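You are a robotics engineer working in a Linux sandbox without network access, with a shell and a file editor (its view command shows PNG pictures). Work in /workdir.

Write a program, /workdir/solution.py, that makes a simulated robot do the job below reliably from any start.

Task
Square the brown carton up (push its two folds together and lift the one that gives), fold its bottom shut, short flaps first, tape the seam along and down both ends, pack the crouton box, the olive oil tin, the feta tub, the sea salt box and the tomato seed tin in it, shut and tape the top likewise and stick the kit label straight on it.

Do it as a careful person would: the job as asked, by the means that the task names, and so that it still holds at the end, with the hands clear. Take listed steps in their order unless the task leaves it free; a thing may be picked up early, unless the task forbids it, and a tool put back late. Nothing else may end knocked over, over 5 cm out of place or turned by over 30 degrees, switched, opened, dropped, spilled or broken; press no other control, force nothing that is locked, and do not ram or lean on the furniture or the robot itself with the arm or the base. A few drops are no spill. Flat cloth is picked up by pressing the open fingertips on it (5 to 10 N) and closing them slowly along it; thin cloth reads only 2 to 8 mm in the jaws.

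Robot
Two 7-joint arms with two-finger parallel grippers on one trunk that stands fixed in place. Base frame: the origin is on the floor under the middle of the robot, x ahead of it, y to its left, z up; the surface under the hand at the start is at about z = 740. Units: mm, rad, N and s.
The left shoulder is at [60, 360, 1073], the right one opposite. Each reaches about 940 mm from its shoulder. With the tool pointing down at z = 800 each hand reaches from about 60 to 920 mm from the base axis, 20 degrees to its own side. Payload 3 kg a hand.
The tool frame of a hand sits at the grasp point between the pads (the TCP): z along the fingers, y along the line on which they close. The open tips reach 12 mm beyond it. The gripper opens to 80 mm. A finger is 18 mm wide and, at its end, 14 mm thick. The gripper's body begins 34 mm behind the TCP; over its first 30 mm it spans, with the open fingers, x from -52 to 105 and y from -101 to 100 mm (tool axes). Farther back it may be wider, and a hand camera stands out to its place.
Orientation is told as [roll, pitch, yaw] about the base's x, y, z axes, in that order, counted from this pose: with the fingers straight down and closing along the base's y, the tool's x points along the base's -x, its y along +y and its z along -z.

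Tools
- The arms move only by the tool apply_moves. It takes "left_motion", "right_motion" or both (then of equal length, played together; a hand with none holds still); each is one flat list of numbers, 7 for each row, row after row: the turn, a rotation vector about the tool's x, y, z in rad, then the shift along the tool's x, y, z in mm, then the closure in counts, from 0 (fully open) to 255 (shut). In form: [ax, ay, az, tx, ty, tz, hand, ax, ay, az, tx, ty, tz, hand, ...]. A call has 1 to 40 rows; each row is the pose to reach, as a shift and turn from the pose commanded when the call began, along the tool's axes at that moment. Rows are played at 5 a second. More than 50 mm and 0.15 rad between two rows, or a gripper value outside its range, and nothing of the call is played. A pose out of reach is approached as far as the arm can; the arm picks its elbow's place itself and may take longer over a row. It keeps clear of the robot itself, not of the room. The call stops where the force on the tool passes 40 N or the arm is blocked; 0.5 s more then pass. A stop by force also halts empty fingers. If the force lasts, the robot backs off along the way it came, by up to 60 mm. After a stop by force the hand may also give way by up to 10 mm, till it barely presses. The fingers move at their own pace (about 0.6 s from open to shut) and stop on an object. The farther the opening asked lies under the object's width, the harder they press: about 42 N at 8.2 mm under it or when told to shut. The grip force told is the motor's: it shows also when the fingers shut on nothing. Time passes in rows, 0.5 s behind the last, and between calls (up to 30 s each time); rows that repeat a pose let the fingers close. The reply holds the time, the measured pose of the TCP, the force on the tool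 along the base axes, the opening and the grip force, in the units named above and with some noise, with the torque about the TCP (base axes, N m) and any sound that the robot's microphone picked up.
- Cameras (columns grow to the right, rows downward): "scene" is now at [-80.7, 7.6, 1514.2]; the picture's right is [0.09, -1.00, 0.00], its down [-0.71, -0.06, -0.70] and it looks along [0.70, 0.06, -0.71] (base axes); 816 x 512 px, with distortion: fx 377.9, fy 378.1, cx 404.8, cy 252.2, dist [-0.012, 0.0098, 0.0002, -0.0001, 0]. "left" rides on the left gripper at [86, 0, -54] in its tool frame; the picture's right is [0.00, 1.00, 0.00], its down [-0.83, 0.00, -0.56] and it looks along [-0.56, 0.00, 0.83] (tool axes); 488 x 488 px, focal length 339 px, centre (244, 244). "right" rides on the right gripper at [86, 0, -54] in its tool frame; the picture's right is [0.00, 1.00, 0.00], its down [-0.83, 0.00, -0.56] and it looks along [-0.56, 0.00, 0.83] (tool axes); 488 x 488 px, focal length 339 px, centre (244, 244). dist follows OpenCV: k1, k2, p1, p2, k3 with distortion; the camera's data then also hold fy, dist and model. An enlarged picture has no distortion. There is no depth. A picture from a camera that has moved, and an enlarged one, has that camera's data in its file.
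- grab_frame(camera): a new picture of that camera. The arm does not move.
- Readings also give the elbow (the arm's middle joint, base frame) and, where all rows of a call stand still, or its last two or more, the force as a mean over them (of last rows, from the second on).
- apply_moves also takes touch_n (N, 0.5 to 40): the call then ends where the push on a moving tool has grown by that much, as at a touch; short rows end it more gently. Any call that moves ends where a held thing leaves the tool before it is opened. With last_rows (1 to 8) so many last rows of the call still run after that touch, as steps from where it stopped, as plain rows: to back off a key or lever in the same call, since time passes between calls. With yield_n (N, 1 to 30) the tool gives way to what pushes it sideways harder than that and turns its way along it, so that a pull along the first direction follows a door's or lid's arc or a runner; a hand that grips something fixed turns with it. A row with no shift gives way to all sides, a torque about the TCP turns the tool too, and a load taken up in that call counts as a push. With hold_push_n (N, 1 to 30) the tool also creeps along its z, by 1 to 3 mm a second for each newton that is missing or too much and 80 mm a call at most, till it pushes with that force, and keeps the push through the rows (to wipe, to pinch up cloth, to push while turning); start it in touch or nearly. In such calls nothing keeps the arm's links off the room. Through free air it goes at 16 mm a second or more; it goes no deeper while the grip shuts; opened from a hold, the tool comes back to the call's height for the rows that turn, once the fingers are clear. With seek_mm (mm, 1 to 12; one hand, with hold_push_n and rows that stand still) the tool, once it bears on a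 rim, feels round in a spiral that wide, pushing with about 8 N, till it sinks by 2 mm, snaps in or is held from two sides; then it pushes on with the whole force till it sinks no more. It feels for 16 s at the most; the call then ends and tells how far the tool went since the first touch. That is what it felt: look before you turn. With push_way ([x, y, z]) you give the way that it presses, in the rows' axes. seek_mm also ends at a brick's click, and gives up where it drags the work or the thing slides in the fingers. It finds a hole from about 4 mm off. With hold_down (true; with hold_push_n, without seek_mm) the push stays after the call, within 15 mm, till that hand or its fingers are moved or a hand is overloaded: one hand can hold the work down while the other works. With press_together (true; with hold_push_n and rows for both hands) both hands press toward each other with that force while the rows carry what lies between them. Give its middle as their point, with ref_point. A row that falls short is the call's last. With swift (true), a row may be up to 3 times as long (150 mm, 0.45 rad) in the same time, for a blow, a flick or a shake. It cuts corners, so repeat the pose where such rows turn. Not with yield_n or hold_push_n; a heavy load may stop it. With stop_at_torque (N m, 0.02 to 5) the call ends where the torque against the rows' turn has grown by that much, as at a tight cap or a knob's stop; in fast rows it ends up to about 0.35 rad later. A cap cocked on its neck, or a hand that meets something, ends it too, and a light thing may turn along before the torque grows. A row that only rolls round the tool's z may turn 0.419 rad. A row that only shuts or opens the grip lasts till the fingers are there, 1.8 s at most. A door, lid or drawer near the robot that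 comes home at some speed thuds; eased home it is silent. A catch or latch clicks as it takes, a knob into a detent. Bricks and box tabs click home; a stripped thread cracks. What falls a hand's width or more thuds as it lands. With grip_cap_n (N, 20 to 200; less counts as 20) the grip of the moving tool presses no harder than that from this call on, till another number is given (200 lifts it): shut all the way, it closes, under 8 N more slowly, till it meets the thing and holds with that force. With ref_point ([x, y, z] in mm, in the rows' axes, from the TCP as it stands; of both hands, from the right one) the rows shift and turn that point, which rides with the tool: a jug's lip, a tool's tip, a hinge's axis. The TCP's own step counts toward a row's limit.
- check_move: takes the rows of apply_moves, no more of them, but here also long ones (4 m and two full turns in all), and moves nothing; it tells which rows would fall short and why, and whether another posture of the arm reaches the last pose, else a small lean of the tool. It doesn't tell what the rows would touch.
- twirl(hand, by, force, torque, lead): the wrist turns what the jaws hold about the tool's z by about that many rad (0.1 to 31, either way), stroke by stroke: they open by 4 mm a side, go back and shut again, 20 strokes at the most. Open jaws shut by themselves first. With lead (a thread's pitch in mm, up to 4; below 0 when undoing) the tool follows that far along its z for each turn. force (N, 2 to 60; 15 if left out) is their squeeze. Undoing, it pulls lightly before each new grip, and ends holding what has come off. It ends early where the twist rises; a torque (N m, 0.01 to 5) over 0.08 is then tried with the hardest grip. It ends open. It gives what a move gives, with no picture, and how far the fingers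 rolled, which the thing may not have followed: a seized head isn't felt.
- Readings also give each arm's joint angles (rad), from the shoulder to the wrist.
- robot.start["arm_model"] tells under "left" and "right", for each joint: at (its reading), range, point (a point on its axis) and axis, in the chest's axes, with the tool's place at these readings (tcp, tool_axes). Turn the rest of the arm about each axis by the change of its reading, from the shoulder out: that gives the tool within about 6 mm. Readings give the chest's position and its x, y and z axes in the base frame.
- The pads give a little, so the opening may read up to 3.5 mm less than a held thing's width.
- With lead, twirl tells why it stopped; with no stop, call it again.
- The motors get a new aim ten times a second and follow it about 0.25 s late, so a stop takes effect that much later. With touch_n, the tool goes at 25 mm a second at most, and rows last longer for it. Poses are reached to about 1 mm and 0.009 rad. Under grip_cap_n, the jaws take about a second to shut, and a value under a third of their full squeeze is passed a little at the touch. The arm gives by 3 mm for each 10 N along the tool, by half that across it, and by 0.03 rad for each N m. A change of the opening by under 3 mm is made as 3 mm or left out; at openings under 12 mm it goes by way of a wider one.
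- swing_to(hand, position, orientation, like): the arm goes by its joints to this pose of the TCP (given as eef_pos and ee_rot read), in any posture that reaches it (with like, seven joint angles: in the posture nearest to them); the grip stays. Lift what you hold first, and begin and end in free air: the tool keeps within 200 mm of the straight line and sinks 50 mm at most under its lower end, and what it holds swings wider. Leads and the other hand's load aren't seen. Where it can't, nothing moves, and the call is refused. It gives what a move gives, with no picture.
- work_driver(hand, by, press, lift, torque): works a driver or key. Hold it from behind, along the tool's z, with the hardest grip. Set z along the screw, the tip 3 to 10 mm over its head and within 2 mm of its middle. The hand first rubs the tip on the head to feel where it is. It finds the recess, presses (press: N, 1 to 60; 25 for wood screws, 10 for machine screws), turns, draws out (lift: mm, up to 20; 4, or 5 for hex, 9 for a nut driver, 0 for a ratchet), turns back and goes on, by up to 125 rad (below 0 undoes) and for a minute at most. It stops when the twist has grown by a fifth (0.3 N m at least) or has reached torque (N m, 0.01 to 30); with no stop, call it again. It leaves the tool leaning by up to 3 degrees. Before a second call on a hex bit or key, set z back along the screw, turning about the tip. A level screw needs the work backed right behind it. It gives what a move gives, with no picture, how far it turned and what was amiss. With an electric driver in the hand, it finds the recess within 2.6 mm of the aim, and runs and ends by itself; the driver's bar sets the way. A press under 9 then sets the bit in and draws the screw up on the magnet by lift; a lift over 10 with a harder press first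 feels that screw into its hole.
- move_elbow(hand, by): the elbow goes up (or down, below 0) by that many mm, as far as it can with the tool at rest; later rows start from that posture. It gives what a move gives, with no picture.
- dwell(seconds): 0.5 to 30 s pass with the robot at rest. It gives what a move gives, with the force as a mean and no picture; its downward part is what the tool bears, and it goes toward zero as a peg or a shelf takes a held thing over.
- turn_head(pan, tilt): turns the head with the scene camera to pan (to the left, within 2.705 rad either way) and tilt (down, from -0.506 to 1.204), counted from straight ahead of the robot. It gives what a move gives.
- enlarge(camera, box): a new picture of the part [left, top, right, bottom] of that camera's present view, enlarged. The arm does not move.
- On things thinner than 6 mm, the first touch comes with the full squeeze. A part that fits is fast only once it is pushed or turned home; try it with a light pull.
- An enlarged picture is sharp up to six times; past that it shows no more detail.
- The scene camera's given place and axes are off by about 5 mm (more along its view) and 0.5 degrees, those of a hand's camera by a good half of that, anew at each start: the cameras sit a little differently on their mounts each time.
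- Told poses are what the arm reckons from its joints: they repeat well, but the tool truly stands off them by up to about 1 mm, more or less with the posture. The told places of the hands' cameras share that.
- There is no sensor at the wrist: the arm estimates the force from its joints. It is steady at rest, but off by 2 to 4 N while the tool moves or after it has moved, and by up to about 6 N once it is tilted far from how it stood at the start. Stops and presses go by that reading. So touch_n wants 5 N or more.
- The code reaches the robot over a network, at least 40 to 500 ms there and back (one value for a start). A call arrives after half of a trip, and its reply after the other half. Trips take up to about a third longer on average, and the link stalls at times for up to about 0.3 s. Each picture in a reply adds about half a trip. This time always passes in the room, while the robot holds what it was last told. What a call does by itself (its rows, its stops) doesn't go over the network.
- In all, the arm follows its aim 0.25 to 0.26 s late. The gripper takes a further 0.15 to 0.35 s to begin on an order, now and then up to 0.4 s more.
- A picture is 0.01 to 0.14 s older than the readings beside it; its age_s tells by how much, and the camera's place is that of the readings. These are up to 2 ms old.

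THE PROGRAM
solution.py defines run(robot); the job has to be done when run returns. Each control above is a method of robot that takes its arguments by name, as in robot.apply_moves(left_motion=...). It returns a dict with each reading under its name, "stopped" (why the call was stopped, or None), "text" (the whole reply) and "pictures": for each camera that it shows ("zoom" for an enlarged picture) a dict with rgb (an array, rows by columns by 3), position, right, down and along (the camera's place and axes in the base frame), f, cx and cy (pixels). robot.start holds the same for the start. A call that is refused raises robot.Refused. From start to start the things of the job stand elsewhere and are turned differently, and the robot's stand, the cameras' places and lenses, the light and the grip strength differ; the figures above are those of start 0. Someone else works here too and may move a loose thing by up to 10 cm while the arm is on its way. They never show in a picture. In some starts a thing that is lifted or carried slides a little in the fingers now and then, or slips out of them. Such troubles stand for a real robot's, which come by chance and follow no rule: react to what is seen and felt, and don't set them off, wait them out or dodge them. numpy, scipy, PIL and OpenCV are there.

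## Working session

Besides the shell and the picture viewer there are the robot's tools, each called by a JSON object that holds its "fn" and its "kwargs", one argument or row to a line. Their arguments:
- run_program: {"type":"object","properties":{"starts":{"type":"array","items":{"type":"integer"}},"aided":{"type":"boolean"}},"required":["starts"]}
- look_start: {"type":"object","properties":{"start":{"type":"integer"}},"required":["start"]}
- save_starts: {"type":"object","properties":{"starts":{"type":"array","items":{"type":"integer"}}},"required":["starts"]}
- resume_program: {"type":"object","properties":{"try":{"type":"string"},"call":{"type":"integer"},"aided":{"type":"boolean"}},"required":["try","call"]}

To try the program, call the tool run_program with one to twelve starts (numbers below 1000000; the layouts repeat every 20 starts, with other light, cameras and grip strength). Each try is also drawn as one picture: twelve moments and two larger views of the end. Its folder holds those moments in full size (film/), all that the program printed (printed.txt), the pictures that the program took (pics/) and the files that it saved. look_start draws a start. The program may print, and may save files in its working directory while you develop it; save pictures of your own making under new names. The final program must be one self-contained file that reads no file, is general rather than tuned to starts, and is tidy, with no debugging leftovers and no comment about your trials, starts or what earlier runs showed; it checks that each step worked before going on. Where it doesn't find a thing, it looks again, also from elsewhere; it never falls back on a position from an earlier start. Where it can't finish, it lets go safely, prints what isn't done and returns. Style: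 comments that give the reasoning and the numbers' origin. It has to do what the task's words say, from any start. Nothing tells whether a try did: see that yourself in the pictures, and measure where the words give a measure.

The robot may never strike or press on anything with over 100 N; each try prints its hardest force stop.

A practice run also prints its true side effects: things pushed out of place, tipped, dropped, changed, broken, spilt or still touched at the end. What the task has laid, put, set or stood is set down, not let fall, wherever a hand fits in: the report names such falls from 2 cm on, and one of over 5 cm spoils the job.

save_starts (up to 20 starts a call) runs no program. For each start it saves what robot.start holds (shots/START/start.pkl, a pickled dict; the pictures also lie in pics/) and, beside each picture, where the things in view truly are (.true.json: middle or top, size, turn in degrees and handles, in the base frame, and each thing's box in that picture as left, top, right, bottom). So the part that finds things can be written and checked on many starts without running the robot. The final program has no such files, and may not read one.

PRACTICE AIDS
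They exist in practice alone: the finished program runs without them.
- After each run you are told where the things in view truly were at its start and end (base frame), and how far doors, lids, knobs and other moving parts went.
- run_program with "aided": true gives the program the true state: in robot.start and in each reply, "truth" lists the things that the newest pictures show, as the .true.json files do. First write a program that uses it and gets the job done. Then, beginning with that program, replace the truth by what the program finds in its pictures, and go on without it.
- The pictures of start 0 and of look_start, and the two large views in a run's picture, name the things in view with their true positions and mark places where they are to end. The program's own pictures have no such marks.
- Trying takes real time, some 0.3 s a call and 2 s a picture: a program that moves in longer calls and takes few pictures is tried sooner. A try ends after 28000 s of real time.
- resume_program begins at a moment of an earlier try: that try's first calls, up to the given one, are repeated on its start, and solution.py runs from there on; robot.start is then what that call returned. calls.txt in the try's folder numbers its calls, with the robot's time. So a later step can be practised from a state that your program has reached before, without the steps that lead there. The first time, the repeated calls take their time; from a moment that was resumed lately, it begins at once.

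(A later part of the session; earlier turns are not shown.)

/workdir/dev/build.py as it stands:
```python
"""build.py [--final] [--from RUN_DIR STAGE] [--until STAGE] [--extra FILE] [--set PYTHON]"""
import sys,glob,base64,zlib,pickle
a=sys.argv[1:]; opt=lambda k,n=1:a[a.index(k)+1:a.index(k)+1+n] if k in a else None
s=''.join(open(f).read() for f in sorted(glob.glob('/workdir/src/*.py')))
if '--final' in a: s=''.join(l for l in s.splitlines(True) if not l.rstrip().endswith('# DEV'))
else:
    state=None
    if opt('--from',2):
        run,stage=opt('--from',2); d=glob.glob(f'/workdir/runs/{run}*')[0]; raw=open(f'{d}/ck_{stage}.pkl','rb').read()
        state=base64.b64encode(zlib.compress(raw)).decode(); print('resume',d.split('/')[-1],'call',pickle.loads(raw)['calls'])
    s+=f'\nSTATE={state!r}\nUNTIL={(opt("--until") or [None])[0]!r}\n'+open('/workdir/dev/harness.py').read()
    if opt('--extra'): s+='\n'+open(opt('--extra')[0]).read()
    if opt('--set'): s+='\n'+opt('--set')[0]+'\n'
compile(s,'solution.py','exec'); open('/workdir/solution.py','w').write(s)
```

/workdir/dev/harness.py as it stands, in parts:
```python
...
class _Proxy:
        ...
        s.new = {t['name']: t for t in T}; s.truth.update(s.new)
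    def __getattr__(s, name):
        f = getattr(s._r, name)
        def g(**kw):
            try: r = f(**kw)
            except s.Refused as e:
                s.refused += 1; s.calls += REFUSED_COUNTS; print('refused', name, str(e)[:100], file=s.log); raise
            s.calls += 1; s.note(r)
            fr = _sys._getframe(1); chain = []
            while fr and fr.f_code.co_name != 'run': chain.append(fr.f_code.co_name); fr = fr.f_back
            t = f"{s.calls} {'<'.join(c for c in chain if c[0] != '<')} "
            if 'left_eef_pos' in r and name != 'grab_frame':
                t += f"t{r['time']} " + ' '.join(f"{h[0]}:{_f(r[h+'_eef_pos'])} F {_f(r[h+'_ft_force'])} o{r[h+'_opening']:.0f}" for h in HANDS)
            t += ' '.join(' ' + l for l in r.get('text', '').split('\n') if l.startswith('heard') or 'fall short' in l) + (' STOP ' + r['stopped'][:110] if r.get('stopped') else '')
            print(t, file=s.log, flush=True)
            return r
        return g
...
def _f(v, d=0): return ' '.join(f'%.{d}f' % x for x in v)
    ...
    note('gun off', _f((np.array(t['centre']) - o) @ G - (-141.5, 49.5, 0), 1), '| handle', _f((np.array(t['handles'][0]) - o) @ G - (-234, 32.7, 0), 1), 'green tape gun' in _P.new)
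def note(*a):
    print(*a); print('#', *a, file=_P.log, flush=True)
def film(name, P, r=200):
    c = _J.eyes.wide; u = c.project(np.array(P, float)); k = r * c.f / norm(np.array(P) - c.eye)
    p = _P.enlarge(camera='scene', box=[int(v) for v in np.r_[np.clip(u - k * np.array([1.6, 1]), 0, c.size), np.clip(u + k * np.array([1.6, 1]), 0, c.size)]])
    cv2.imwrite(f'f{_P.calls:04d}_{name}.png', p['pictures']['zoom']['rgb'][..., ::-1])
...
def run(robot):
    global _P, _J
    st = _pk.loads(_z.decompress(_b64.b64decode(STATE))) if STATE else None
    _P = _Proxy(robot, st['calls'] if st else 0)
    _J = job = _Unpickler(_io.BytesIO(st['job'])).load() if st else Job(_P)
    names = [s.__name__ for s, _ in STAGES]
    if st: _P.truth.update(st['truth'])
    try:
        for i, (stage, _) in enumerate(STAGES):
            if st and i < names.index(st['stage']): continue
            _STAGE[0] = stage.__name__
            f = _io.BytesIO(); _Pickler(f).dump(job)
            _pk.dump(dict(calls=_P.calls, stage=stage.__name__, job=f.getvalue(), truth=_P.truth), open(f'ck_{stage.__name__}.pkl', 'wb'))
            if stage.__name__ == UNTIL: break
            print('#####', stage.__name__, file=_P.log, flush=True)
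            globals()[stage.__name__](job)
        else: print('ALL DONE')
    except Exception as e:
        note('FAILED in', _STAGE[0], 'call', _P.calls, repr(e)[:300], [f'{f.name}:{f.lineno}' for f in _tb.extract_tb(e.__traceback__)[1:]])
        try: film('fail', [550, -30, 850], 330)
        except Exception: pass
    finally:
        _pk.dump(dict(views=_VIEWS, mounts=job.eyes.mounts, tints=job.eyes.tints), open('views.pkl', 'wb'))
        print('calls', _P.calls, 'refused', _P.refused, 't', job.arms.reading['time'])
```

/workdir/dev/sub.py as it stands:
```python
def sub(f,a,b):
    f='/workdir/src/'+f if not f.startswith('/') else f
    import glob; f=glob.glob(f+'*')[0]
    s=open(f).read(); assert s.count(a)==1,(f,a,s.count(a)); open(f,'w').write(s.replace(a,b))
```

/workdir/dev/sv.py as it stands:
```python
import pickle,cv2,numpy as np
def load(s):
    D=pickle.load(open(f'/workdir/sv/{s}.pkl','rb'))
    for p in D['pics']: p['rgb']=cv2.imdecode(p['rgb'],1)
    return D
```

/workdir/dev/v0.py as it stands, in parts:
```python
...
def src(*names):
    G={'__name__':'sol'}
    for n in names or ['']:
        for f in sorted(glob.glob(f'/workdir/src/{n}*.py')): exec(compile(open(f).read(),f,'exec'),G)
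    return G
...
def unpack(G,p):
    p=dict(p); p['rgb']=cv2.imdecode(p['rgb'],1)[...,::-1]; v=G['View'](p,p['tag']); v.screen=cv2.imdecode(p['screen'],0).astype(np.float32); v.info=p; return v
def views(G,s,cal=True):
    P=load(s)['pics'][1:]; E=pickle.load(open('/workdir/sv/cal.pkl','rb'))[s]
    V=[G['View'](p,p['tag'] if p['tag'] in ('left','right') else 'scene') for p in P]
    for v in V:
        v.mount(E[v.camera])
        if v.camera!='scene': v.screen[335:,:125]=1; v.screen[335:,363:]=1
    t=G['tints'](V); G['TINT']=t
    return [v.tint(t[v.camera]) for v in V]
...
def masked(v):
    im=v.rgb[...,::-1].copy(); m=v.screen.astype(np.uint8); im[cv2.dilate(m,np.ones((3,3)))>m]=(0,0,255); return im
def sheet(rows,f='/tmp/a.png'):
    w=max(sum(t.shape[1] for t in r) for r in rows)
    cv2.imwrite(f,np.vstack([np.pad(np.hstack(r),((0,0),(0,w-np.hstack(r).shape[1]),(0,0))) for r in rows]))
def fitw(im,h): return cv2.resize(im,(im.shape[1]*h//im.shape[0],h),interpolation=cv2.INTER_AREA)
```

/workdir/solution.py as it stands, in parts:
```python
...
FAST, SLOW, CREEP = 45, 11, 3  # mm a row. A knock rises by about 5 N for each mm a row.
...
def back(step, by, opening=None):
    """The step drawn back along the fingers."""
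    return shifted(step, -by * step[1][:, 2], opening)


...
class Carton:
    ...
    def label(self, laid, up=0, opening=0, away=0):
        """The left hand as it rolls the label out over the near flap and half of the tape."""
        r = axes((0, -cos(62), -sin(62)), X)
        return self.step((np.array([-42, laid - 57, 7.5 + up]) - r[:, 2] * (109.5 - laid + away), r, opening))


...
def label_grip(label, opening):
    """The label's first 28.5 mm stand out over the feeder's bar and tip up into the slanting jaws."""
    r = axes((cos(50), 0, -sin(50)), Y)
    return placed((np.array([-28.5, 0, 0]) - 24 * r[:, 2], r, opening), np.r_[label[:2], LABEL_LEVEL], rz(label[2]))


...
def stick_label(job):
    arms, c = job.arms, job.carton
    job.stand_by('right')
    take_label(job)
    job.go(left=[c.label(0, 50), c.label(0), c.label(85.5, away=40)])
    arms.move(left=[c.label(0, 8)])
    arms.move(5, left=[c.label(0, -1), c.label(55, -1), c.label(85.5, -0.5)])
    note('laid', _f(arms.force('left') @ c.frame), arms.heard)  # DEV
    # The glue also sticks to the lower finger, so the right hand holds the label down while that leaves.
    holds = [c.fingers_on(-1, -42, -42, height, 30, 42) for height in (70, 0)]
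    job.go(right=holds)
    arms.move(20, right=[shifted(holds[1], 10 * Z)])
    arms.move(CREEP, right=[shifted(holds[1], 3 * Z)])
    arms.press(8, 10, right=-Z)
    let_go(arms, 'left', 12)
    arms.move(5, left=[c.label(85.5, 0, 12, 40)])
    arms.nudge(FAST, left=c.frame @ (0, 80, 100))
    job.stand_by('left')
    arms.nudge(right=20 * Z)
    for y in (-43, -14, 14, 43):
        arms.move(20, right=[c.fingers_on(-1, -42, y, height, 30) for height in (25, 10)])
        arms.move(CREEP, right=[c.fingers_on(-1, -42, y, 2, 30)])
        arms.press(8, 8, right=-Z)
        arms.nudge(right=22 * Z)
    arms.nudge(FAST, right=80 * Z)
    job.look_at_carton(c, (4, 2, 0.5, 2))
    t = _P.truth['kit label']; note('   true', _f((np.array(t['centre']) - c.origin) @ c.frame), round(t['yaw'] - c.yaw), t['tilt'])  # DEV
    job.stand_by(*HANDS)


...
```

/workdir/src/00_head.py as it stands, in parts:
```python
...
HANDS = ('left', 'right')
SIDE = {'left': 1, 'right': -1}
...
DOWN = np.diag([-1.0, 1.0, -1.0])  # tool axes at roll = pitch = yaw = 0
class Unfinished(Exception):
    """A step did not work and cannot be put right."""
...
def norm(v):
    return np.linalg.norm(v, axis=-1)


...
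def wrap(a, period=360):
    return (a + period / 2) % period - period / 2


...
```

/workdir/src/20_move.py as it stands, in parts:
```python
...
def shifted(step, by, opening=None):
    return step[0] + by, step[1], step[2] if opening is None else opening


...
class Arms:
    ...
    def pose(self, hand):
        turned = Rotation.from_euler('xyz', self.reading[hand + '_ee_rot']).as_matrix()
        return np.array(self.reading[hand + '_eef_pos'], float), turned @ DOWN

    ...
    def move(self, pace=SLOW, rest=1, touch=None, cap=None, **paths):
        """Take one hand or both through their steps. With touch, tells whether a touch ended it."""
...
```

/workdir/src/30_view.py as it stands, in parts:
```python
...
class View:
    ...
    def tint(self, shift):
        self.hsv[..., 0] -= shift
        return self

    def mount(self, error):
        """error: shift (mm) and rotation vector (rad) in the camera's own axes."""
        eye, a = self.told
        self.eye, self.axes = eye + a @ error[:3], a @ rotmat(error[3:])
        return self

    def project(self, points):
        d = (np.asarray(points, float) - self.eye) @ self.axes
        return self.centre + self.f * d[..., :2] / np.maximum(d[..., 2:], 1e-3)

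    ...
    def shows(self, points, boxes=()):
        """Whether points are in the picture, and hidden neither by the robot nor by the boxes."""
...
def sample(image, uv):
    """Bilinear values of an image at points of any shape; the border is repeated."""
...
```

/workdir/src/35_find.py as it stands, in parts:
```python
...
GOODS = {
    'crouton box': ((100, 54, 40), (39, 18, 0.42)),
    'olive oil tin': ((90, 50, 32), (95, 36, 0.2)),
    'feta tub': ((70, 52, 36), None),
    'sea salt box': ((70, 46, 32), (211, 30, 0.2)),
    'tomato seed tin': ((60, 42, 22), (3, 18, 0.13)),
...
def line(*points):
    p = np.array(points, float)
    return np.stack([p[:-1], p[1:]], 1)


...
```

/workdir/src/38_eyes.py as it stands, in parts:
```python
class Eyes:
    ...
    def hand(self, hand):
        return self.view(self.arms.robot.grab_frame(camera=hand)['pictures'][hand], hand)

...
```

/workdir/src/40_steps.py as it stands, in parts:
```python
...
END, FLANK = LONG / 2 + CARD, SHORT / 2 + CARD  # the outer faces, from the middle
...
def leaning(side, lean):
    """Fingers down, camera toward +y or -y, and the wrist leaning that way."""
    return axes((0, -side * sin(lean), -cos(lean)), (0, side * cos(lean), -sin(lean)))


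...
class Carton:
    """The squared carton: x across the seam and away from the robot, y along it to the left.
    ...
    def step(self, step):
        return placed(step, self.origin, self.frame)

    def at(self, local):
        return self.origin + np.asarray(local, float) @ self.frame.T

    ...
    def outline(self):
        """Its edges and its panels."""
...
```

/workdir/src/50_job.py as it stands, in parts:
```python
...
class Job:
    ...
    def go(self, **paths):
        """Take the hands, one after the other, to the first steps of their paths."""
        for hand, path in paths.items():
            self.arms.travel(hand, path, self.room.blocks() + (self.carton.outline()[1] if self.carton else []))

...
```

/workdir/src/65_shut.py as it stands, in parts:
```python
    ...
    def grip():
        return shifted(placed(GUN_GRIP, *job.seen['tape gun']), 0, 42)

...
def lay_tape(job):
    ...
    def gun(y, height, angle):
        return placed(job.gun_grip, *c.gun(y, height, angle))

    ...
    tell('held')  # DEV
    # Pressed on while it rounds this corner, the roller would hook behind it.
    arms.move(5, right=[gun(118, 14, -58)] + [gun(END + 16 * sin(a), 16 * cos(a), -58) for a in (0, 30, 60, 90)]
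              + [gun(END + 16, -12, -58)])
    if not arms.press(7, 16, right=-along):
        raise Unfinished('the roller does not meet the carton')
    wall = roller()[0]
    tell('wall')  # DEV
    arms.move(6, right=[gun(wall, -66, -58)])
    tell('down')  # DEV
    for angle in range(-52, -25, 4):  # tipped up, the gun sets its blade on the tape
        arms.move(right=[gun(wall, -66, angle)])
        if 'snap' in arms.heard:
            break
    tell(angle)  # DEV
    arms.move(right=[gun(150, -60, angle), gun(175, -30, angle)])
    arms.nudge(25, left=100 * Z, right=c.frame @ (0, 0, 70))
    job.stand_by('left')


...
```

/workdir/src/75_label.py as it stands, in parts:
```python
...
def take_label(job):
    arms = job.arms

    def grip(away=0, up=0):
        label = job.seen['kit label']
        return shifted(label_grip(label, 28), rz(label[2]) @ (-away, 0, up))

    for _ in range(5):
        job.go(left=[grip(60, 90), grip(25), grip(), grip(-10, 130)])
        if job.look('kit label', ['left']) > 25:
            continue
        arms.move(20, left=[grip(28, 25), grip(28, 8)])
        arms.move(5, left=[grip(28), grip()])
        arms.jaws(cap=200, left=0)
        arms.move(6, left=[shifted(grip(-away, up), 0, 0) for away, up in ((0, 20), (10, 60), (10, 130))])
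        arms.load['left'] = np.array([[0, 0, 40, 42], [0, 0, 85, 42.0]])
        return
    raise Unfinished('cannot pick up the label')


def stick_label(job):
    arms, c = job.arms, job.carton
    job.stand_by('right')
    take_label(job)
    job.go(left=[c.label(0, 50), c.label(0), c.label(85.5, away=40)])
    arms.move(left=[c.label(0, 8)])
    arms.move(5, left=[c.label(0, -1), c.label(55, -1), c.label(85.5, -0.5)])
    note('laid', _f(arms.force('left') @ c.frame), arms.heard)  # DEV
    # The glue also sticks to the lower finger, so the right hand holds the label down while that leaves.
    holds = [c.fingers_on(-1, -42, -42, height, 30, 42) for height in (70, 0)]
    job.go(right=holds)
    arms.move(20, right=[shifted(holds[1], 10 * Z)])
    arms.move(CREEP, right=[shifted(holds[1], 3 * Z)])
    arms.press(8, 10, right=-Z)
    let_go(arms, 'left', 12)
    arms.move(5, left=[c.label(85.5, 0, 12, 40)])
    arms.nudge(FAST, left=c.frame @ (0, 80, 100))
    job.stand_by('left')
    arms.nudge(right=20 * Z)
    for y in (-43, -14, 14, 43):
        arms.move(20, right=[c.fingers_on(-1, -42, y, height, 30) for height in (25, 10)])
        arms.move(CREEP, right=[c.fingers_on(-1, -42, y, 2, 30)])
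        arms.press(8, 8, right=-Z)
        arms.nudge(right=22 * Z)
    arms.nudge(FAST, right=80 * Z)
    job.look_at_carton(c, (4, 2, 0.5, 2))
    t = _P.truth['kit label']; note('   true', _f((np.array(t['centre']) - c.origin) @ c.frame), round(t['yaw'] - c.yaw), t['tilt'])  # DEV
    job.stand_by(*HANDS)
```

```bash
cd /workdir && head -c 2300 runs/068_start0/printed.txt | cut -c1-170; echo; sed -n '/##### stick_label/,$p' runs/068_start0/log.txt | grep -v 'swing<' | cut -c1-170 | head -24; grep -n '#####' runs/068_start0/log.txt; cat dev/e33.py 2>/dev/null | head -50
```

```text
gun off -0.5 0.3 0.6 | handle -0.9 0.0 0.3 True
held -173.3 79.2 F -1 -0 -5 | 2 1 22 
wall -131.2 -45.0 F 0 -6 -5 | 2 2 20 rip
corner -105.0 9.5 F 2 -1 -2 | 2 1 20 rip, rip
top -105.0 8.5 F 0 -1 1 | 2 1 20 
end 112.0 8.5 F 2 -1 3 | 1 0 0 rip, ripheard: rip, rip
held 112.0 24.0 F -1 1 -6 | -2 3 19 
wall 130.5 -12.0 F 0 7 -4 | -1 1 19 rip
down 130.5 -66.0 F -1 7 -2 | -1 1 19 rip
-40 130.5 -66.0 F 1 7 -5 | -1 0 19 snap
carton 610 22 24.9 -0.2 93 93 90 95 q0.52 TRUE C 531 -15 876 y-65 t90 bbf=90 bw=90 fbf=90 lbf=90 lw=90 rbf=90 rw=90
turn 850 [610 22 25] 16  [610 0 20] 11 
wall grip ['-2 6 1', '1 -6 0']
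carton 612 1 20.5 0.1 0 0 0 -0 q0.68 TRUE C 693 31 792 y-70 t90 bbf=90 bw=90 fbf=90 lbf=90 lw=90 rbf=90 rw=90
crouton box False level 784.0 -1 0 2 0.6 0.8 -0.1 1.6 -0.1 0.8 1.0
behind False -0 -1 1
pushed -1 -2 1
carton 613 1 20.5 0.0 0 0 0 -1 q0.69 TRUE C 693 31 792 y-70 t90 bbf=90 bw=90 fbf=90 lbf=90 lw=90 rbf=90 rw=90
   true 25 88 767 -179 0
olive oil tin False level 784.0 -0 0 1 0.5 0.8 0.1 1.7 0.1 0.5 0.8
behind False -0 -1 2
pushed 1 -1 2
carton 613 1 20.5 0.1 0 0 0 -1 q0.68 TRUE C 693 31 792 y-70 t90 bbf=90 bw=90 fbf=90 lbf=90 lw=90 rbf=90 rw=90
   true 25 -94 763 -180 0
feta tub False level 784.0 1 -0 1 0.6 0.8 -0.0 1.7 0.0 0.7 0.9
carton 613 1 20.5 0.1 0 0 0 -0 q0.69 TRUE C 693 31 792 y-70 t90 bbf=90 bw=90 fbf=90 lbf=90 lw=90 rbf=90 rw=90
   true 26 -0 762 -1 0
sea salt box False level 806.8 1 -0 3 0.8 0.8 -0.3 1.7 0.3 0.7 0.7
carton 613 1 20.5 0.1 0 0 0 -0 q0.68 TRUE C 693 31 792 y-70 t90 bbf=90 bw=90 fbf=90 lbf=90 lw=90 rbf=90 rw=90
   true 25 -1 796 -181 0
tomato seed tin False level 828.3 0 1 2 0.5 0.7 0.1 1.6 -0.1 0.8 0.3
carton 612 1 20.4 0.2 0 -0 0 -0 q0.67 TRUE C 693 31 792 y-70 t90 bbf=90 bw=90 fbf=90 lbf=90 lw=90 rbf=90 rw=90
   true 24 1 823 -180 0
carton 612 1 20.6 0.1 0 0 -0 -0 q0.67 TRUE C 693 31 792 y-70 t90 bbf=90 bw=90 fbf=90 lbf=90 lw=90 rbf=90 rw=90
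fold grip 3.4 3.4 TRUE C 693 32 792 y-69 t90 bbf=90 bw=90 fbf=90 lbf=90 ltf=80 lw=90 rbf=90 rtf=78 rw=90
folded 4 4 12 | -5 -2 15 TRUE C 694 40 792 y-67 t90 bbf=90 btf=90 bw=90 fbf=90 ftf=90 lbf=90 ltf=90 lw=90 rbf=90 rtf=90 rw=90
carton 615 7 23.2 0.1 50 46 85 87 q0.61 TRUE C 694 40 792 y-67 t90 bbf=90 btf=51 bw=90 fbf=90 ftf=46 lbf=90 ltf=87 lw=90 rbf=90 rtf=87 rw=90
gun off -0.5 0.1 0.4 |

##### stick_label
599 move<travel<go<stand_by<stick_label t1005.0 l:541 183 1004 F 2 0 0 o80 r:378 -540 1100 F 1 -0 1 o80
602 move<travel<go<take_label<stick_label t1010.1 l:658 444 924 F 1 0 0 o28 r:379 -540 1100 F 0 -2 1 o80
603 hand<look<take_label<stick_label 
604 move<take_label<stick_label t1012.1 l:683 427 841 F 1 2 1 o28 r:379 -540 1100 F 1 -1 0 o80
605 move<take_label<stick_label t1014.4 l:704 415 836 F -9 5 7 o29 r:378 -540 1100 F 0 -0 -1 o80
606 move<jaws<take_label<stick_label t1016.0 l:706 412 834 F 2 1 1 o0 r:379 -540 1100 F 1 -1 0 o80
607 move<take_label<stick_label t1021.4 l:715 407 964 F 1 1 -0 o0 r:379 -540 1100 F 1 -0 0 o80
610 move<travel<go<stick_label t1025.4 l:580 -16 993 F 1 0 -1 o0 r:379 -540 1100 F 0 1 0 o80
611 move<stick_label t1027.0 l:579 -16 950 F 1 0 2 o0 r:379 -540 1100 F 0 1 0 o80
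612 move<stick_label t1031.9 l:561 26 867 F 1 0 2 o0 r:379 -540 1100 F -0 1 -0 o80
# laid 1 -0 2 
615 move<travel<go<stick_label t1037.2 l:561 26 867 F 1 1 2 o0 r:599 -62 931 F -1 1 -1 o31
616 move<stick_label t1038.8 l:561 27 867 F 1 1 2 o0 r:599 -62 871 F 0 0 1 o31
617 move<stick_label t1040.1 l:561 27 867 F 1 1 2 o0 r:600 -62 864 F -0 -0 2 o31
618 move<press<stick_label t1041.1 l:561 26 867 F 1 1 2 o0 r:599 -63 861 F -0 0 2 o31
619 move<press<stick_label t1042.0 l:561 27 867 F 1 1 2 o0 r:599 -62 860 F -0 0 4 o31
620 move<press<stick_label t1043.0 l:561 27 867 F 1 1 2 o0 r:599 -62 860 F -1 0 8 o31
621 move<press<stick_label t1043.9 l:561 27 867 F 1 1 2 o0 r:599 -62 860 F -2 -0 10 o31
622 move<jaws<let_go<stick_label t1045.7 l:561 27 867 F 1 1 2 o12 r:599 -62 860 F -2 -0 10 o31
623 move<stick_label t1048.2 l:554 44 903 F 1 0 0 o12 r:599 -62 860 F -2 -0 10 o31
624 move<nudge<stick_label t1049.6 l:522 117 1003 F 1 -0 -1 o12 r:599 -62 860 F -2 2 10 o31
627 move<travel<go<stand_by<stick_label t1056.1 l:380 540 1100 F 0 0 -1 o80 r:599 -62 860 F -2 -0 11 o31
628 move<nudge<stick_label t1057.3 l:380 540 1100 F -0 -0 -1 o80 r:599 -63 877 F -0 -0 -1 o31
1:##### tape_bottom
111:##### turn_upright
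153:##### pack
323:##### shut_top
384:##### tape_top
497:##### stick_label
def run(robot):
    b=B(robot); b.g={'left':0,'right':0}
    k=Box((470,-53),29,922.5)
    boxes=[(np.array([470,-53,835.]),k.Q,np.array([90,125,95])),(np.array([790,-110,870.]),np.eye(3),np.array([100,215,140]))]
    b.go(left=(b.cmd['left'][0]+[0,20,140],),right=(b.cmd['right'][0]+[0,-20,140],))
    p,R=campose(np.array([600,-30,1030.]),[520,250,815],[0,0,1]); q,m=cands(p,R,'right'); print(m.max())
    ph=rad(50); z=np.array([np.cos(ph),0,-np.sin(ph)])
    best=[]
    for sg in (1,):
        RL=frame(z,[0,sg,0]); tip=np.array([497+16,250,815.]); pL=tip-12*z
        best.append(best_path([(pL+[-60,0,80],RL),(pL+[-30,0,0],RL),(pL,RL),(pL+[-30,0,80],RL)],'left')+(RL,))
    print([x[0] for x in best]); m2,Q,RL=max(best,key=lambda x:x[0])
    jmove(b,'left',Q[0],boxes,end=(pL+[-60,0,80],RL))
    jmove(b,'right',q[m.argmax()],boxes,end=(p,R))
    def look(n):
        c=b.pic('right'); b.zoom('right',boxat(c,b.cmd['left'][0]+[30,0,-15],200),n); b.show(n); print(heard(b))
    b.go(left=(pL+[-25,0,25],RL,gv(28)),hold=3); b.go(left=(pL+[-25,0,0],),step=5,hold=1); look('s01')
    b.go(left=(pL,),step=4,hold=1); look('s02')
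    b.go(left=(None,None,255),hold=3); look('s03')
    b.go(left=(pL+[0,0,20],),step=4,hold=1); print(heard(b)); look('s04')
    b.go(left=(pL+[10,0,60],),step=6,hold=1); print(heard(b)); look('s05')
    b.go(left=(pL+[10,0,130],),step=8,hold=3); print(heard(b)); look('s06'); b.pic('left','s07'); b.pic('right','s08')
```

View /workdir/runs/068_start0/film.png

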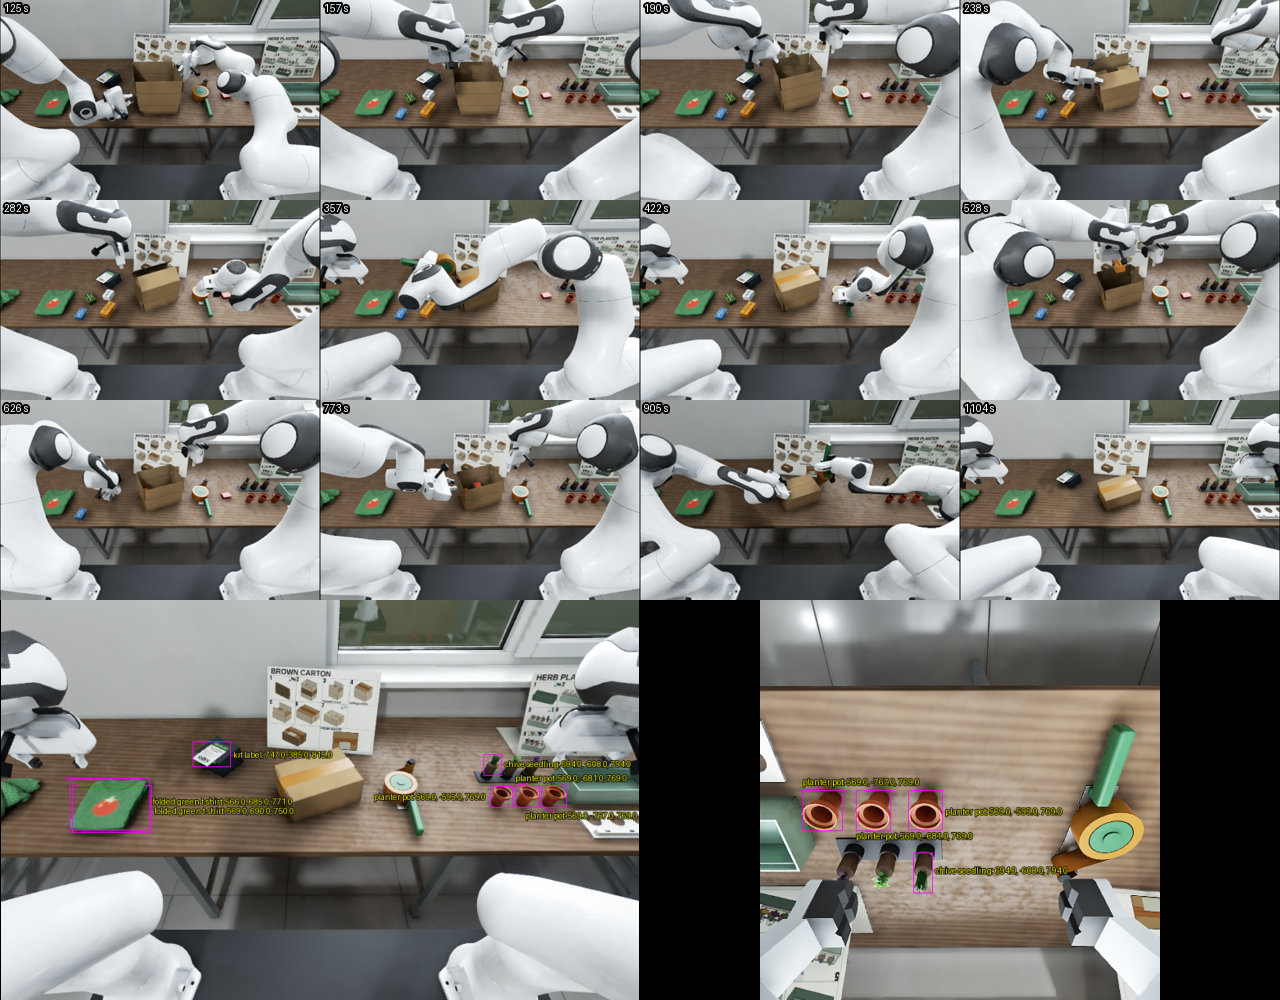

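```bash
cd /workdir && ./py - <<'E'
from sub import sub
sub('75_','''        arms.move(20, left=[grip(28, 25), grip(28, 8)])
        arms.move(5, left=[grip(28), grip()])
''','''        arms.move(20, left=[grip(30, 25), grip(30, 5)])
        arms.move(5, left=[grip(30, -9), grip(5, -9), grip()])  # the lower finger passes under the label's end
        snap('a')  # DEV
''')
sub('75_','''        arms.move(6, left=[shifted(grip(-away, up)''','''        snap('b')  # DEV
        arms.move(6, left=[shifted(grip(-away, up)''')
sub('75_','''        return
    raise Unfinished('cannot pick up the label')''','''        snap('c')  # DEV
        return
    raise Unfinished('cannot pick up the label')''')
sub('75_','''    note('laid',''','''    snap('d')  # DEV
    note('laid',''')
sub('/workdir/dev/harness.py','def note(*a):','''def snap(name): pass
def note(*a):''')
E
cat > /tmp/x.py <<'E'
def snap(name):
    film(name, _J.arms.pose('left')[0], 90); _J.eyes.hand('left')
_sl = stick_label
def stick_label(job):
    c = job.carton
    job.go(**{h: [c.step((np.array([0, SIDE[h] * 200, 110.0]), leaning(SIDE[h], 10), 80))] for h in HANDS})
    job.eyes.hand('left'); job.eyes.hand('right')
    _sl(job)
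E
./py dev/build.py --from 068 stick_label --extra /tmp/x.py
```

```text
resume 068_start0 call 596
```

{"fn": "resume_program", "kwargs": {
  "try": "068_start0",
  "call": 596,
  "aided": true
}}

```text
start 0: the program ran to its end; ended at 1119 s after 92 calls; force stops 0; side effects: none; picture: runs/069_start0/film.png
truly, at the start (base frame, mm): brown carton middle [610.0, 75.0, 742.0], turned -96.0 degrees; crouton box middle [492.0, 321.0, 760.0], turned -22.0 degrees; brown carton inside top [565.0, 80.0, 828.0], turned -96.0 degrees; olive oil tin middle [587.0, 469.0, 756.0], turned -142.0 degrees; feta tub middle [619.0, 351.0, 758.0], turned -16.0 degrees; sea salt box middle [459.0, 484.0, 756.0], turned -13.0 degrees; tomato seed tin middle [615.0, -459.0, 751.0], turned -80.0 degrees; kit label middle [745.0, 386.0, 815.0], turned -123.0 degrees; brown carton back bottom flap middle [499.0, -84.0, 752.0], turned to 0.0 degrees (shut 90.0, open 0.0); brown carton right bottom flap middle [499.0, -120.0, 745.0], turned to -0.0 degrees (shut 90.0, open 0.0); brown carton back wall middle [592.0, -94.0, 752.0], turned to 178.0 degrees (shut 90.0, open 0.0); brown carton front bottom flap middle [516.0, 85.0, 742.0], turned to 0.0 degrees (shut 90.0, open 0.0); brown carton left bottom flap middle [524.0, 119.0, 749.0], turned to 0.0 degrees (shut 90.0, open 0.0); folded green t-shirt middle [566.0, 685.0, 771.0], turned -89.0 degrees; brown carton left wall middle [613.0, 110.0, 749.0], turned to 2.0 degrees (shut 90.0, open 0.0); brown carton back top flap middle [686.0, -103.0, 752.0], turned to 0.0 degrees (shut 90.0, open 0.0)
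truly, at the end (base frame, mm): brown carton middle [691.0, 45.0, 792.0], turned -67.0 degrees; kit label middle [575.0, -13.0, 845.0], turned -157.0 degrees; planter pot middle [569.0, -595.0, 769.0], turned -90.0 degrees; folded green t-shirt middle [566.0, 685.0, 771.0], turned -89.0 degrees; planter pot middle [569.0, -681.0, 769.0], turned -90.0 degrees; folded green t-shirt middle [569.0, 690.0, 750.0], turned -91.0 degrees; planter pot middle [569.0, -767.0, 769.0], turned -90.0 degrees; chive seedling middle [694.0, -608.0, 794.0], turned -90.0 degrees
truly, parts that move: brown carton back bottom flap turns from 90 (shut) to 0 (open) degrees: 0 at the start, 0 to 90.3 on the way, 90 at the end; brown carton right bottom flap turns from 90 (shut) to 0 (open) degrees: -0 at the start, -0 to 90 on the way, 89.7 at the end; brown carton back wall turns from 90 (shut) to 0 (open) degrees: 178 at the start, 90.2 to 178 on the way, 90.2 at the end; brown carton front bottom flap turns from 90 (shut) to 0 (open) degrees: 0 at the start, 0 to 90.3 on the way, 90 at the end; brown carton left bottom flap turns from 90 (shut) to 0 (open) degrees: 0 at the start, 0 to 90 on the way, 89.7 at the end; brown carton left wall turns from 90 (shut) to 0 (open) degrees: 2 at the start, 2 to 89.8 on the way, 89.8 at the end; brown carton back top flap turns from 90 (shut) to 0 (open) degrees: 0 at the start, -0.2 to 90.3 on the way, 90.2 at the end; brown carton right wall turns from 90 (shut) to 0 (open) degrees: 89.5 at the start, 89.5 to 89.8 on the way, 89.8 at the end
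laid 2 -10 19 
carton 612 12 22.8 0.2 93 92 94 79 q0.50 TRUE C 691 45 792 y-67 t90 bbf=90 btf=90 bw=90 fbf=90 ftf=90 lbf=90 ltf=90 lw=90 rbf=90 rtf=90 rw=90
   true -45 -1 6 -180 0
ALL DONE
calls 688 refused 0 t 1118.6
```

```bash
cd /workdir && grep -v 'swing<' runs/069_start0/log.txt | cut -c1-150 | sed -n 6,40p; cat > /tmp/t.py <<'E'
from v0 import *
G=src(); globals().update(G)
D=pickle.load(open('runs/069_start0/views.pkl','rb'))
V=[unpack(G,p) for p in D['views']]
print([(v.camera,v.info['call']) for v in V])
ims=[fitw(v.rgb[...,::-1].copy(),330) for v in V]
F=[fitw(cv2.imread(f),260) for f in sorted(glob.glob('runs/069_start0/f0*.png'))]
sheet([ims[:5],ims[5:10],F])
E
./py /tmp/t.py
```

```text
605 move<travel<go<stand_by<stick_label<stick_label t1009.1 l:537 189 949 F 0 0 -0 o80 r:380 -541 1100 F -0 0 2 o80
608 move<travel<go<take_label<stick_label<stick_label t1014.5 l:658 445 923 F 2 1 0 o28 r:380 -541 1100 F 0 -1 1 o80
609 hand<look<take_label<stick_label<stick_label 
610 move<take_label<stick_label<stick_label t1016.4 l:681 428 838 F 1 1 2 o28 r:380 -541 1100 F 0 -0 0 o80
611 move<take_label<stick_label<stick_label t1019.6 l:706 413 834 F -2 2 1 o29 r:380 -541 1100 F 0 -0 1 o80
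612 film<snap<take_label<stick_label<stick_label 
613 hand<snap<take_label<stick_label<stick_label 
614 move<jaws<take_label<stick_label<stick_label t1021.5 l:709 412 840 F 5 0 13 o0 r:380 -541 1100 F 0 -0 1 o80
615 film<snap<take_label<stick_label<stick_label 
616 hand<snap<take_label<stick_label<stick_label 
617 move<take_label<stick_label<stick_label t1027.1 l:715 407 964 F 1 0 1 o0 r:380 -541 1100 F 0 -1 1 o80
618 film<snap<take_label<stick_label<stick_label 
619 hand<snap<take_label<stick_label<stick_label 
622 move<travel<go<stick_label<stick_label t1031.2 l:579 -16 992 F 1 1 1 o0 r:380 -541 1100 F 0 1 0 o80
623 move<stick_label<stick_label t1032.8 l:579 -15 951 F 0 1 2 o0 r:380 -541 1100 F 0 0 1 o80
624 move<stick_label<stick_label t1037.7 l:562 23 876 F 5 -8 19 o1 r:380 -542 1100 F -0 0 0 o80
625 film<snap<stick_label<stick_label 
626 hand<snap<stick_label<stick_label 
# laid 2 -10 19 
629 move<travel<go<stick_label<stick_label t1043.2 l:562 24 876 F 4 -7 19 o1 r:599 -64 931 F -0 2 1 o31
630 move<stick_label<stick_label t1044.8 l:562 24 875 F 4 -7 19 o0 r:599 -62 871 F -1 1 2 o31
631 move<stick_label<stick_label t1046.1 l:562 23 875 F 4 -8 19 o0 r:600 -62 864 F -1 -1 2 o31
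632 move<press<stick_label<stick_label t1047.1 l:562 23 875 F 4 -8 18 o0 r:600 -62 862 F -1 0 3 o31
633 move<press<stick_label<stick_label t1048.0 l:562 23 875 F 4 -8 18 o0 r:600 -63 861 F -1 0 5 o30
634 move<press<stick_label<stick_label t1049.0 l:562 23 875 F 5 -8 18 o0 r:600 -63 861 F -2 0 8 o31
635 move<press<stick_label<stick_label t1049.9 l:562 23 875 F 4 -8 18 o0 r:600 -63 861 F -1 0 8 o31
636 move<press<stick_label<stick_label t1050.9 l:562 23 875 F 4 -8 18 o0 r:600 -63 860 F -2 0 11 o31
637 move<jaws<let_go<stick_label<stick_label t1053.9 l:562 22 876 F 1 1 1 o12 r:600 -62 860 F -2 -0 12 o31
638 move<stick_label<stick_label t1056.5 l:554 44 903 F 1 -0 -0 o12 r:600 -62 860 F -2 -0 11 o31
639 move<nudge<stick_label<stick_label t1057.8 l:522 117 1004 F 2 0 0 o12 r:600 -62 860 F -3 -2 12 o31
642 move<travel<go<stand_by<stick_label<stick_label t1063.6 l:380 540 1100 F 1 -1 0 o79 r:600 -62 860 F -2 -2 11 o31
643 move<nudge<stick_label<stick_label t1064.8 l:380 540 1100 F 1 -1 0 o79 r:600 -62 878 F -1 1 0 o31
644 move<stick_label<stick_label t1066.9 l:380 540 1100 F 1 -1 1 o79 r:598 -58 868 F 0 1 1 o31
645 move<stick_label<stick_label t1068.3 l:380 540 1100 F 1 -1 1 o79 r:598 -58 860 F 0 -0 3 o31
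646 move<press<stick_label<stick_label t1069.3 l:380 540 1100 F 1 -1 1 o79 r:598 -58 858 F 0 0 2 o31
[('left', 601), ('right', 602), ('left', 609), ('left', 613), ('left', 616), ('left', 619), ('left', 626), ('left', 681), ('right', 682), ('scene', 683)]
```

View /tmp/a.png

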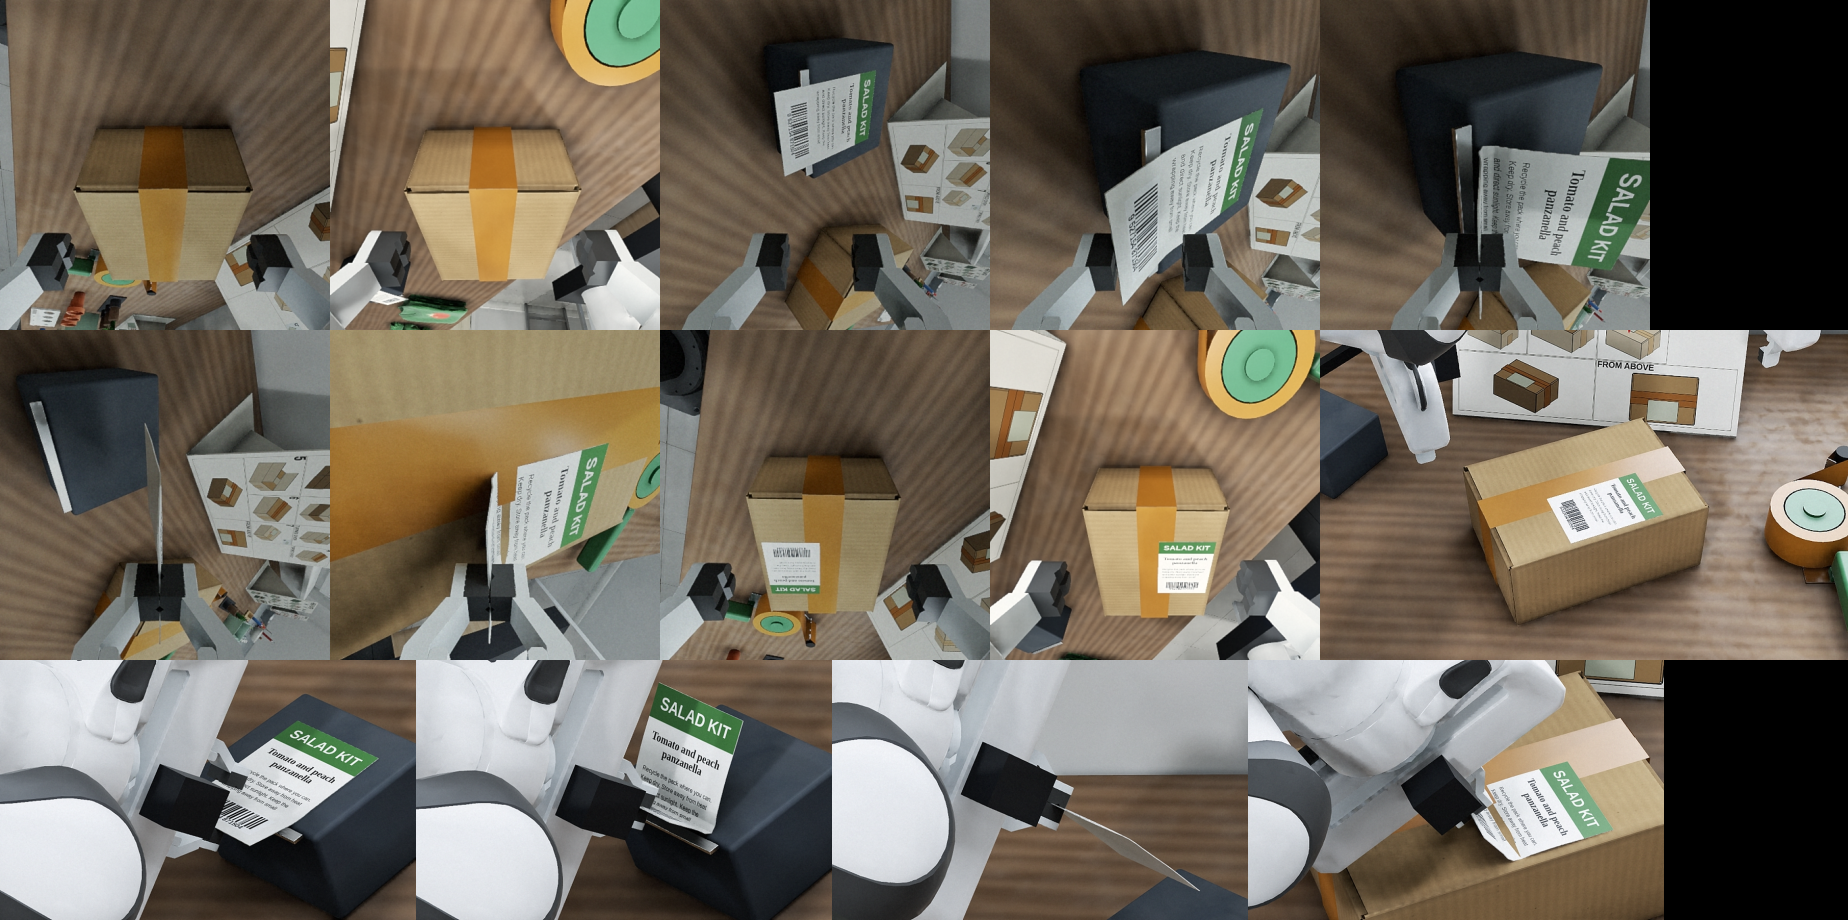

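```bash
cd /workdir && cat > /tmp/t.py <<'E'
from v0 import *
G=src(); globals().update(G)
def V(run):
    D=pickle.load(open(f'runs/{run}/views.pkl','rb'))
    return [unpack(G,p).mount(D['mounts'][p['tag']]).tint(D['tints'][p['tag']]) for p in D['views']]
def wall(v,s):
    k=v.info['carton']; c=Carton(k['xy'],k['yaw'],k['bottom_up'])
    x,h=np.meshgrid(np.arange(-60,60,.33),np.arange(10,-115,-.33))
    P=c.at(np.stack([x,0*x+s*END,h+7.5],-1)); im=sample(v.rgb,v.project(P))[...,::-1].copy()
    for t in range(0,111,10): cv2.line(im,(0,int((10+t)/.33)),(12+10*(t%50==0),int((10+t)/.33)),(255,255,0))
    return im
A=V('069_start0'); B=V('068_start0')
print([(v.camera,v.info['call']) for v in B][:14])
b=[v for v in B if v.info['stage']=='tape_bottom'][-3:]
sheet([[wall(A[0],1),wall(A[1],-1),wall(b[0],1),wall(b[1],-1)]])
E
./py /tmp/t.py
```

```text
[('right', 157), ('right', 173), ('left', 174), ('left', 249), ('right', 250), ('scene', 251), ('scene', 257), ('scene', 258), ('scene', 259), ('left', 260), ('right', 261), ('left', 287), ('right', 288), ('scene', 289)]
```

View /tmp/a.png

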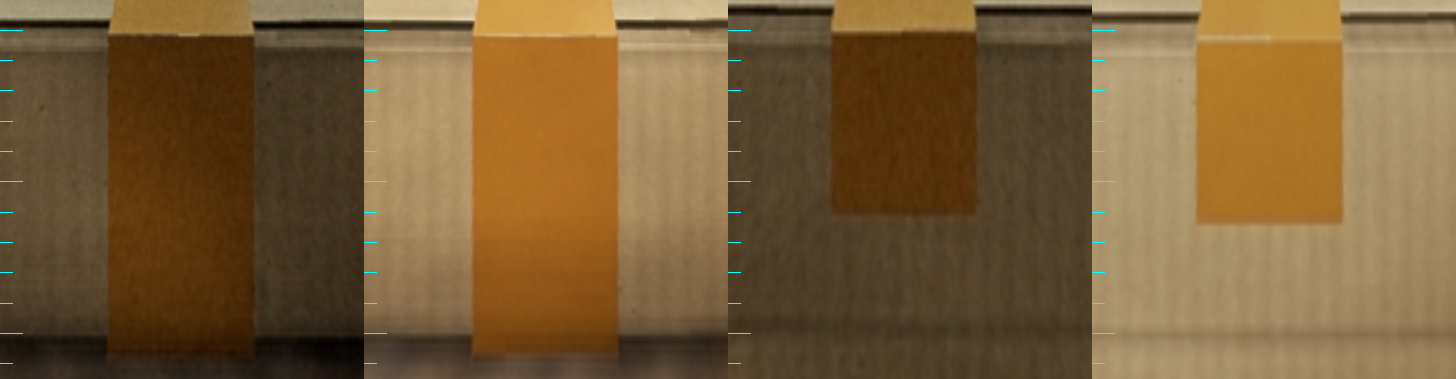

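```bash
cd /workdir && ./py - <<'E'
from sub import sub
sub('75_','''        arms.move(5, left=[grip(30, -9), grip(5, -9), grip()])  # the lower finger passes under the label's end
''','''        # The label's end sticks where it first meets the lower finger: 16 mm from its tip.
        arms.move(5, left=[grip(30, -14), grip(-1, -14), grip()])
''')
sub('75_','''    arms.move(5, left=[c.label(0, -1), c.label(55, -1), c.label(85.5, -0.5)])
''','''    arms.move(5, rest=0, left=[c.label(0, -1), c.label(55, -1), c.label(68, -1)])
    arms.move(CREEP, touch=6, left=[c.label(85.5, -0.5)])
''')
sub('75_','''    arms.move(5, left=[c.label(85.5, 0, 12, 40)])
''','''    arms.move(5, left=[back(arms.aim['left'], 40)])
''')
sub('40_','''- 24 * r[:, 2], r, opening)''','''- 25 * r[:, 2], r, opening)''')
s=open('/workdir/src/65_shut.py').read().replace('wall, -66,','wall, -56,').replace('gun(150, -60, angle)','gun(150, -52, angle)'); open('/workdir/src/65_shut.py','w').write(s)
E
for d in runs/063_start{0,1,2,3,4,5,12,13,19} runs/06[4-9]*; do [ -d $d ] && echo $d $(stat -c %y $d/solution.py $d/calls.txt $d/film.png $(ls $d/pics/* | head -1) $(ls $d/pics/* | tail -1) | cut -c12-19); done; tail -3 runs/068_start0/calls.txt | cut -c1-200; nproc; du -sh runs; df -h . | tail -1
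```

```text
runs/063_start12 20:58:32 00:00:00 00:00:00 00:00:00 00:00:00
runs/063_start13 20:58:33 00:00:00 00:00:00 00:00:00 00:00:00
runs/063_start19 20:58:50 00:00:00 00:00:00 00:00:00 00:00:00
runs/064_start0 21:44:13 00:00:00 00:00:00 00:00:00 00:00:00
runs/065_start0 22:05:52 00:00:00 00:00:00 00:00:00 00:00:00
runs/066_start0 23:00:36 00:00:00 00:00:00 00:00:00 00:00:00
runs/067_start0 00:23:23 00:00:00 00:00:00 00:00:00 00:00:00
runs/068_start0 00:29:56 00:00:00 00:00:00 00:00:00 00:00:00
runs/069_start0 01:31:40 00:00:00 00:00:00 00:00:00 00:00:00
666 1101.2 s swing_to
667 1102.9 s swing_to
668 1103.9 s apply_moves
2
1.3G	runs
/dev/vda        252G  2.8G   79G   4% /
```

```bash
cd /workdir && ./py - <<'E'
from sub import sub
H='/workdir/dev/harness.py'
sub(H,'''            print(t, file=s.log, flush=True)
''','''            print(t + s.changes(r), file=s.log, flush=True)
''')
sub(H,'''    def __getattr__(s, name):''','''    was = {}
    def changes(s, r):
        out = ''
        for n, t in s.new.items():
            if n not in (*GOODS, 'brown carton', 'green tape gun', 'kit label'): continue
            p, where, a = np.array(t['centre']), 'at', np.array([t['yaw'], t['tilt']], float)
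            for h in HANDS:
                if h + '_eef_pos' in r and r[h + '_finger_force'] > 5 and n != 'brown carton' and len(_J.arms.load[h]) and norm(p - r[h + '_eef_pos']) < (70 if n in ('green tape gun', 'kit label') else 40):
                    R = Rotation.from_euler('xyz', r[h + '_ee_rot']).as_matrix() @ DOWN
                    p, where = (p - r[h + '_eef_pos']) @ R, 'IN' + h[0]
                    if n == 'green tape gun': p = np.r_[p, (np.array(t['handles'][0]) - r[h + '_eef_pos']) @ R]
            if where == 'at' and 'left_eef_pos' not in r and s.was.get(n, ('at',))[0] != 'at': continue
            o = s.was.get(n)
            if o is None or o[0] != where or norm(o[1] - p) > (3.5 if where == 'at' else 2.8) or (where == 'at' and np.abs(wrap(a - o[2])).max() > 2.5):
                out += f" [{n.split()[-2]} {where} {_f(p)} y{a[0]:.0f} t{a[1]:.0f}" + (f" d{norm(o[1] - p):.0f}" if o and o[0] == where else '') + ']'; s.was[n] = where, p, a
        return out
    def __getattr__(s, name):''')
sub(H,'''def note(*a):
    print(*a); print('#', *a, file=_P.log, flush=True)''','''def note(*a):
    if not QUIET or a[0].startswith('FAILED'): print(*a)
    print('#', *a, file=_P.log, flush=True)
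QUIET = True''')
sub(H,'''print('calls', _P.calls, 'refused', _P.refused, 't', job.arms.reading['time'])''','''print('calls', _P.calls, 'refused', _P.refused, 't', job.arms.reading['time'], 'wall %.0f' % (_tm.time() - _t0))''')
sub(H,'''    global _P, _J
''','''    global _P, _J
    _t0 = _tm.time()
''')
E
cat > /tmp/t.py <<'E'
from v0 import *
G=src(); globals().update(G)
def V(run):
    D=pickle.load(open(f'runs/{run}/views.pkl','rb'))
    return [unpack(G,p).mount(D['mounts'][p['tag']]).tint(D['tints'][p['tag']]) for p in D['views']]
B=V('068_start0')
print([(v.camera[0],v.info['call']) for v in B])
def show(v):
    k=v.info['carton']; c=Carton(k['xy'],k['yaw'],k['bottom_up'],k['skew'],k['flaps'])
    im=masked(v); E,P=c.outline()
    for e in E:
        p=np.linspace(e[0],e[1],12); p=p[v.shows(p,P)]
        for u in v.project(p): cv2.circle(im,(int(u[0]*8-4),int(u[1]*8-4)),12,(255,255,0),-1,cv2.LINE_AA,3)
    return fitw(im,300)
S=[v for v in B if v.info['stage']=='pack']
sheet([[show(v) for v in B[3:6]+B[1:3]],[show(v) for v in S[:5]],[show(v) for v in S[5:10]],[show(v) for v in S[10:15]]])
E
./py /tmp/t.py
```

```text
[('r', 157), ('r', 173), ('l', 174), ('l', 249), ('r', 250), ('s', 251), ('s', 257), ('s', 258), ('s', 259), ('l', 260), ('r', 261), ('l', 287), ('r', 288), ('s', 289), ('l', 295), ('l', 323), ('s', 324), ('l', 329), ('l', 353), ('s', 354), ('l', 358), ('l', 376), ('s', 377), ('l', 386), ('l', 404), ('s', 405), ('r', 415), ('r', 435), ('s', 436), ('l', 445), ('r', 446), ('s', 447), ('l', 493), ('r', 494), ('s', 495), ('r', 499), ('r', 514), ('l', 515), ('l', 594), ('r', 595), ('s', 596), ('l', 603), ('l', 661), ('r', 662), ('s', 663)]
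```

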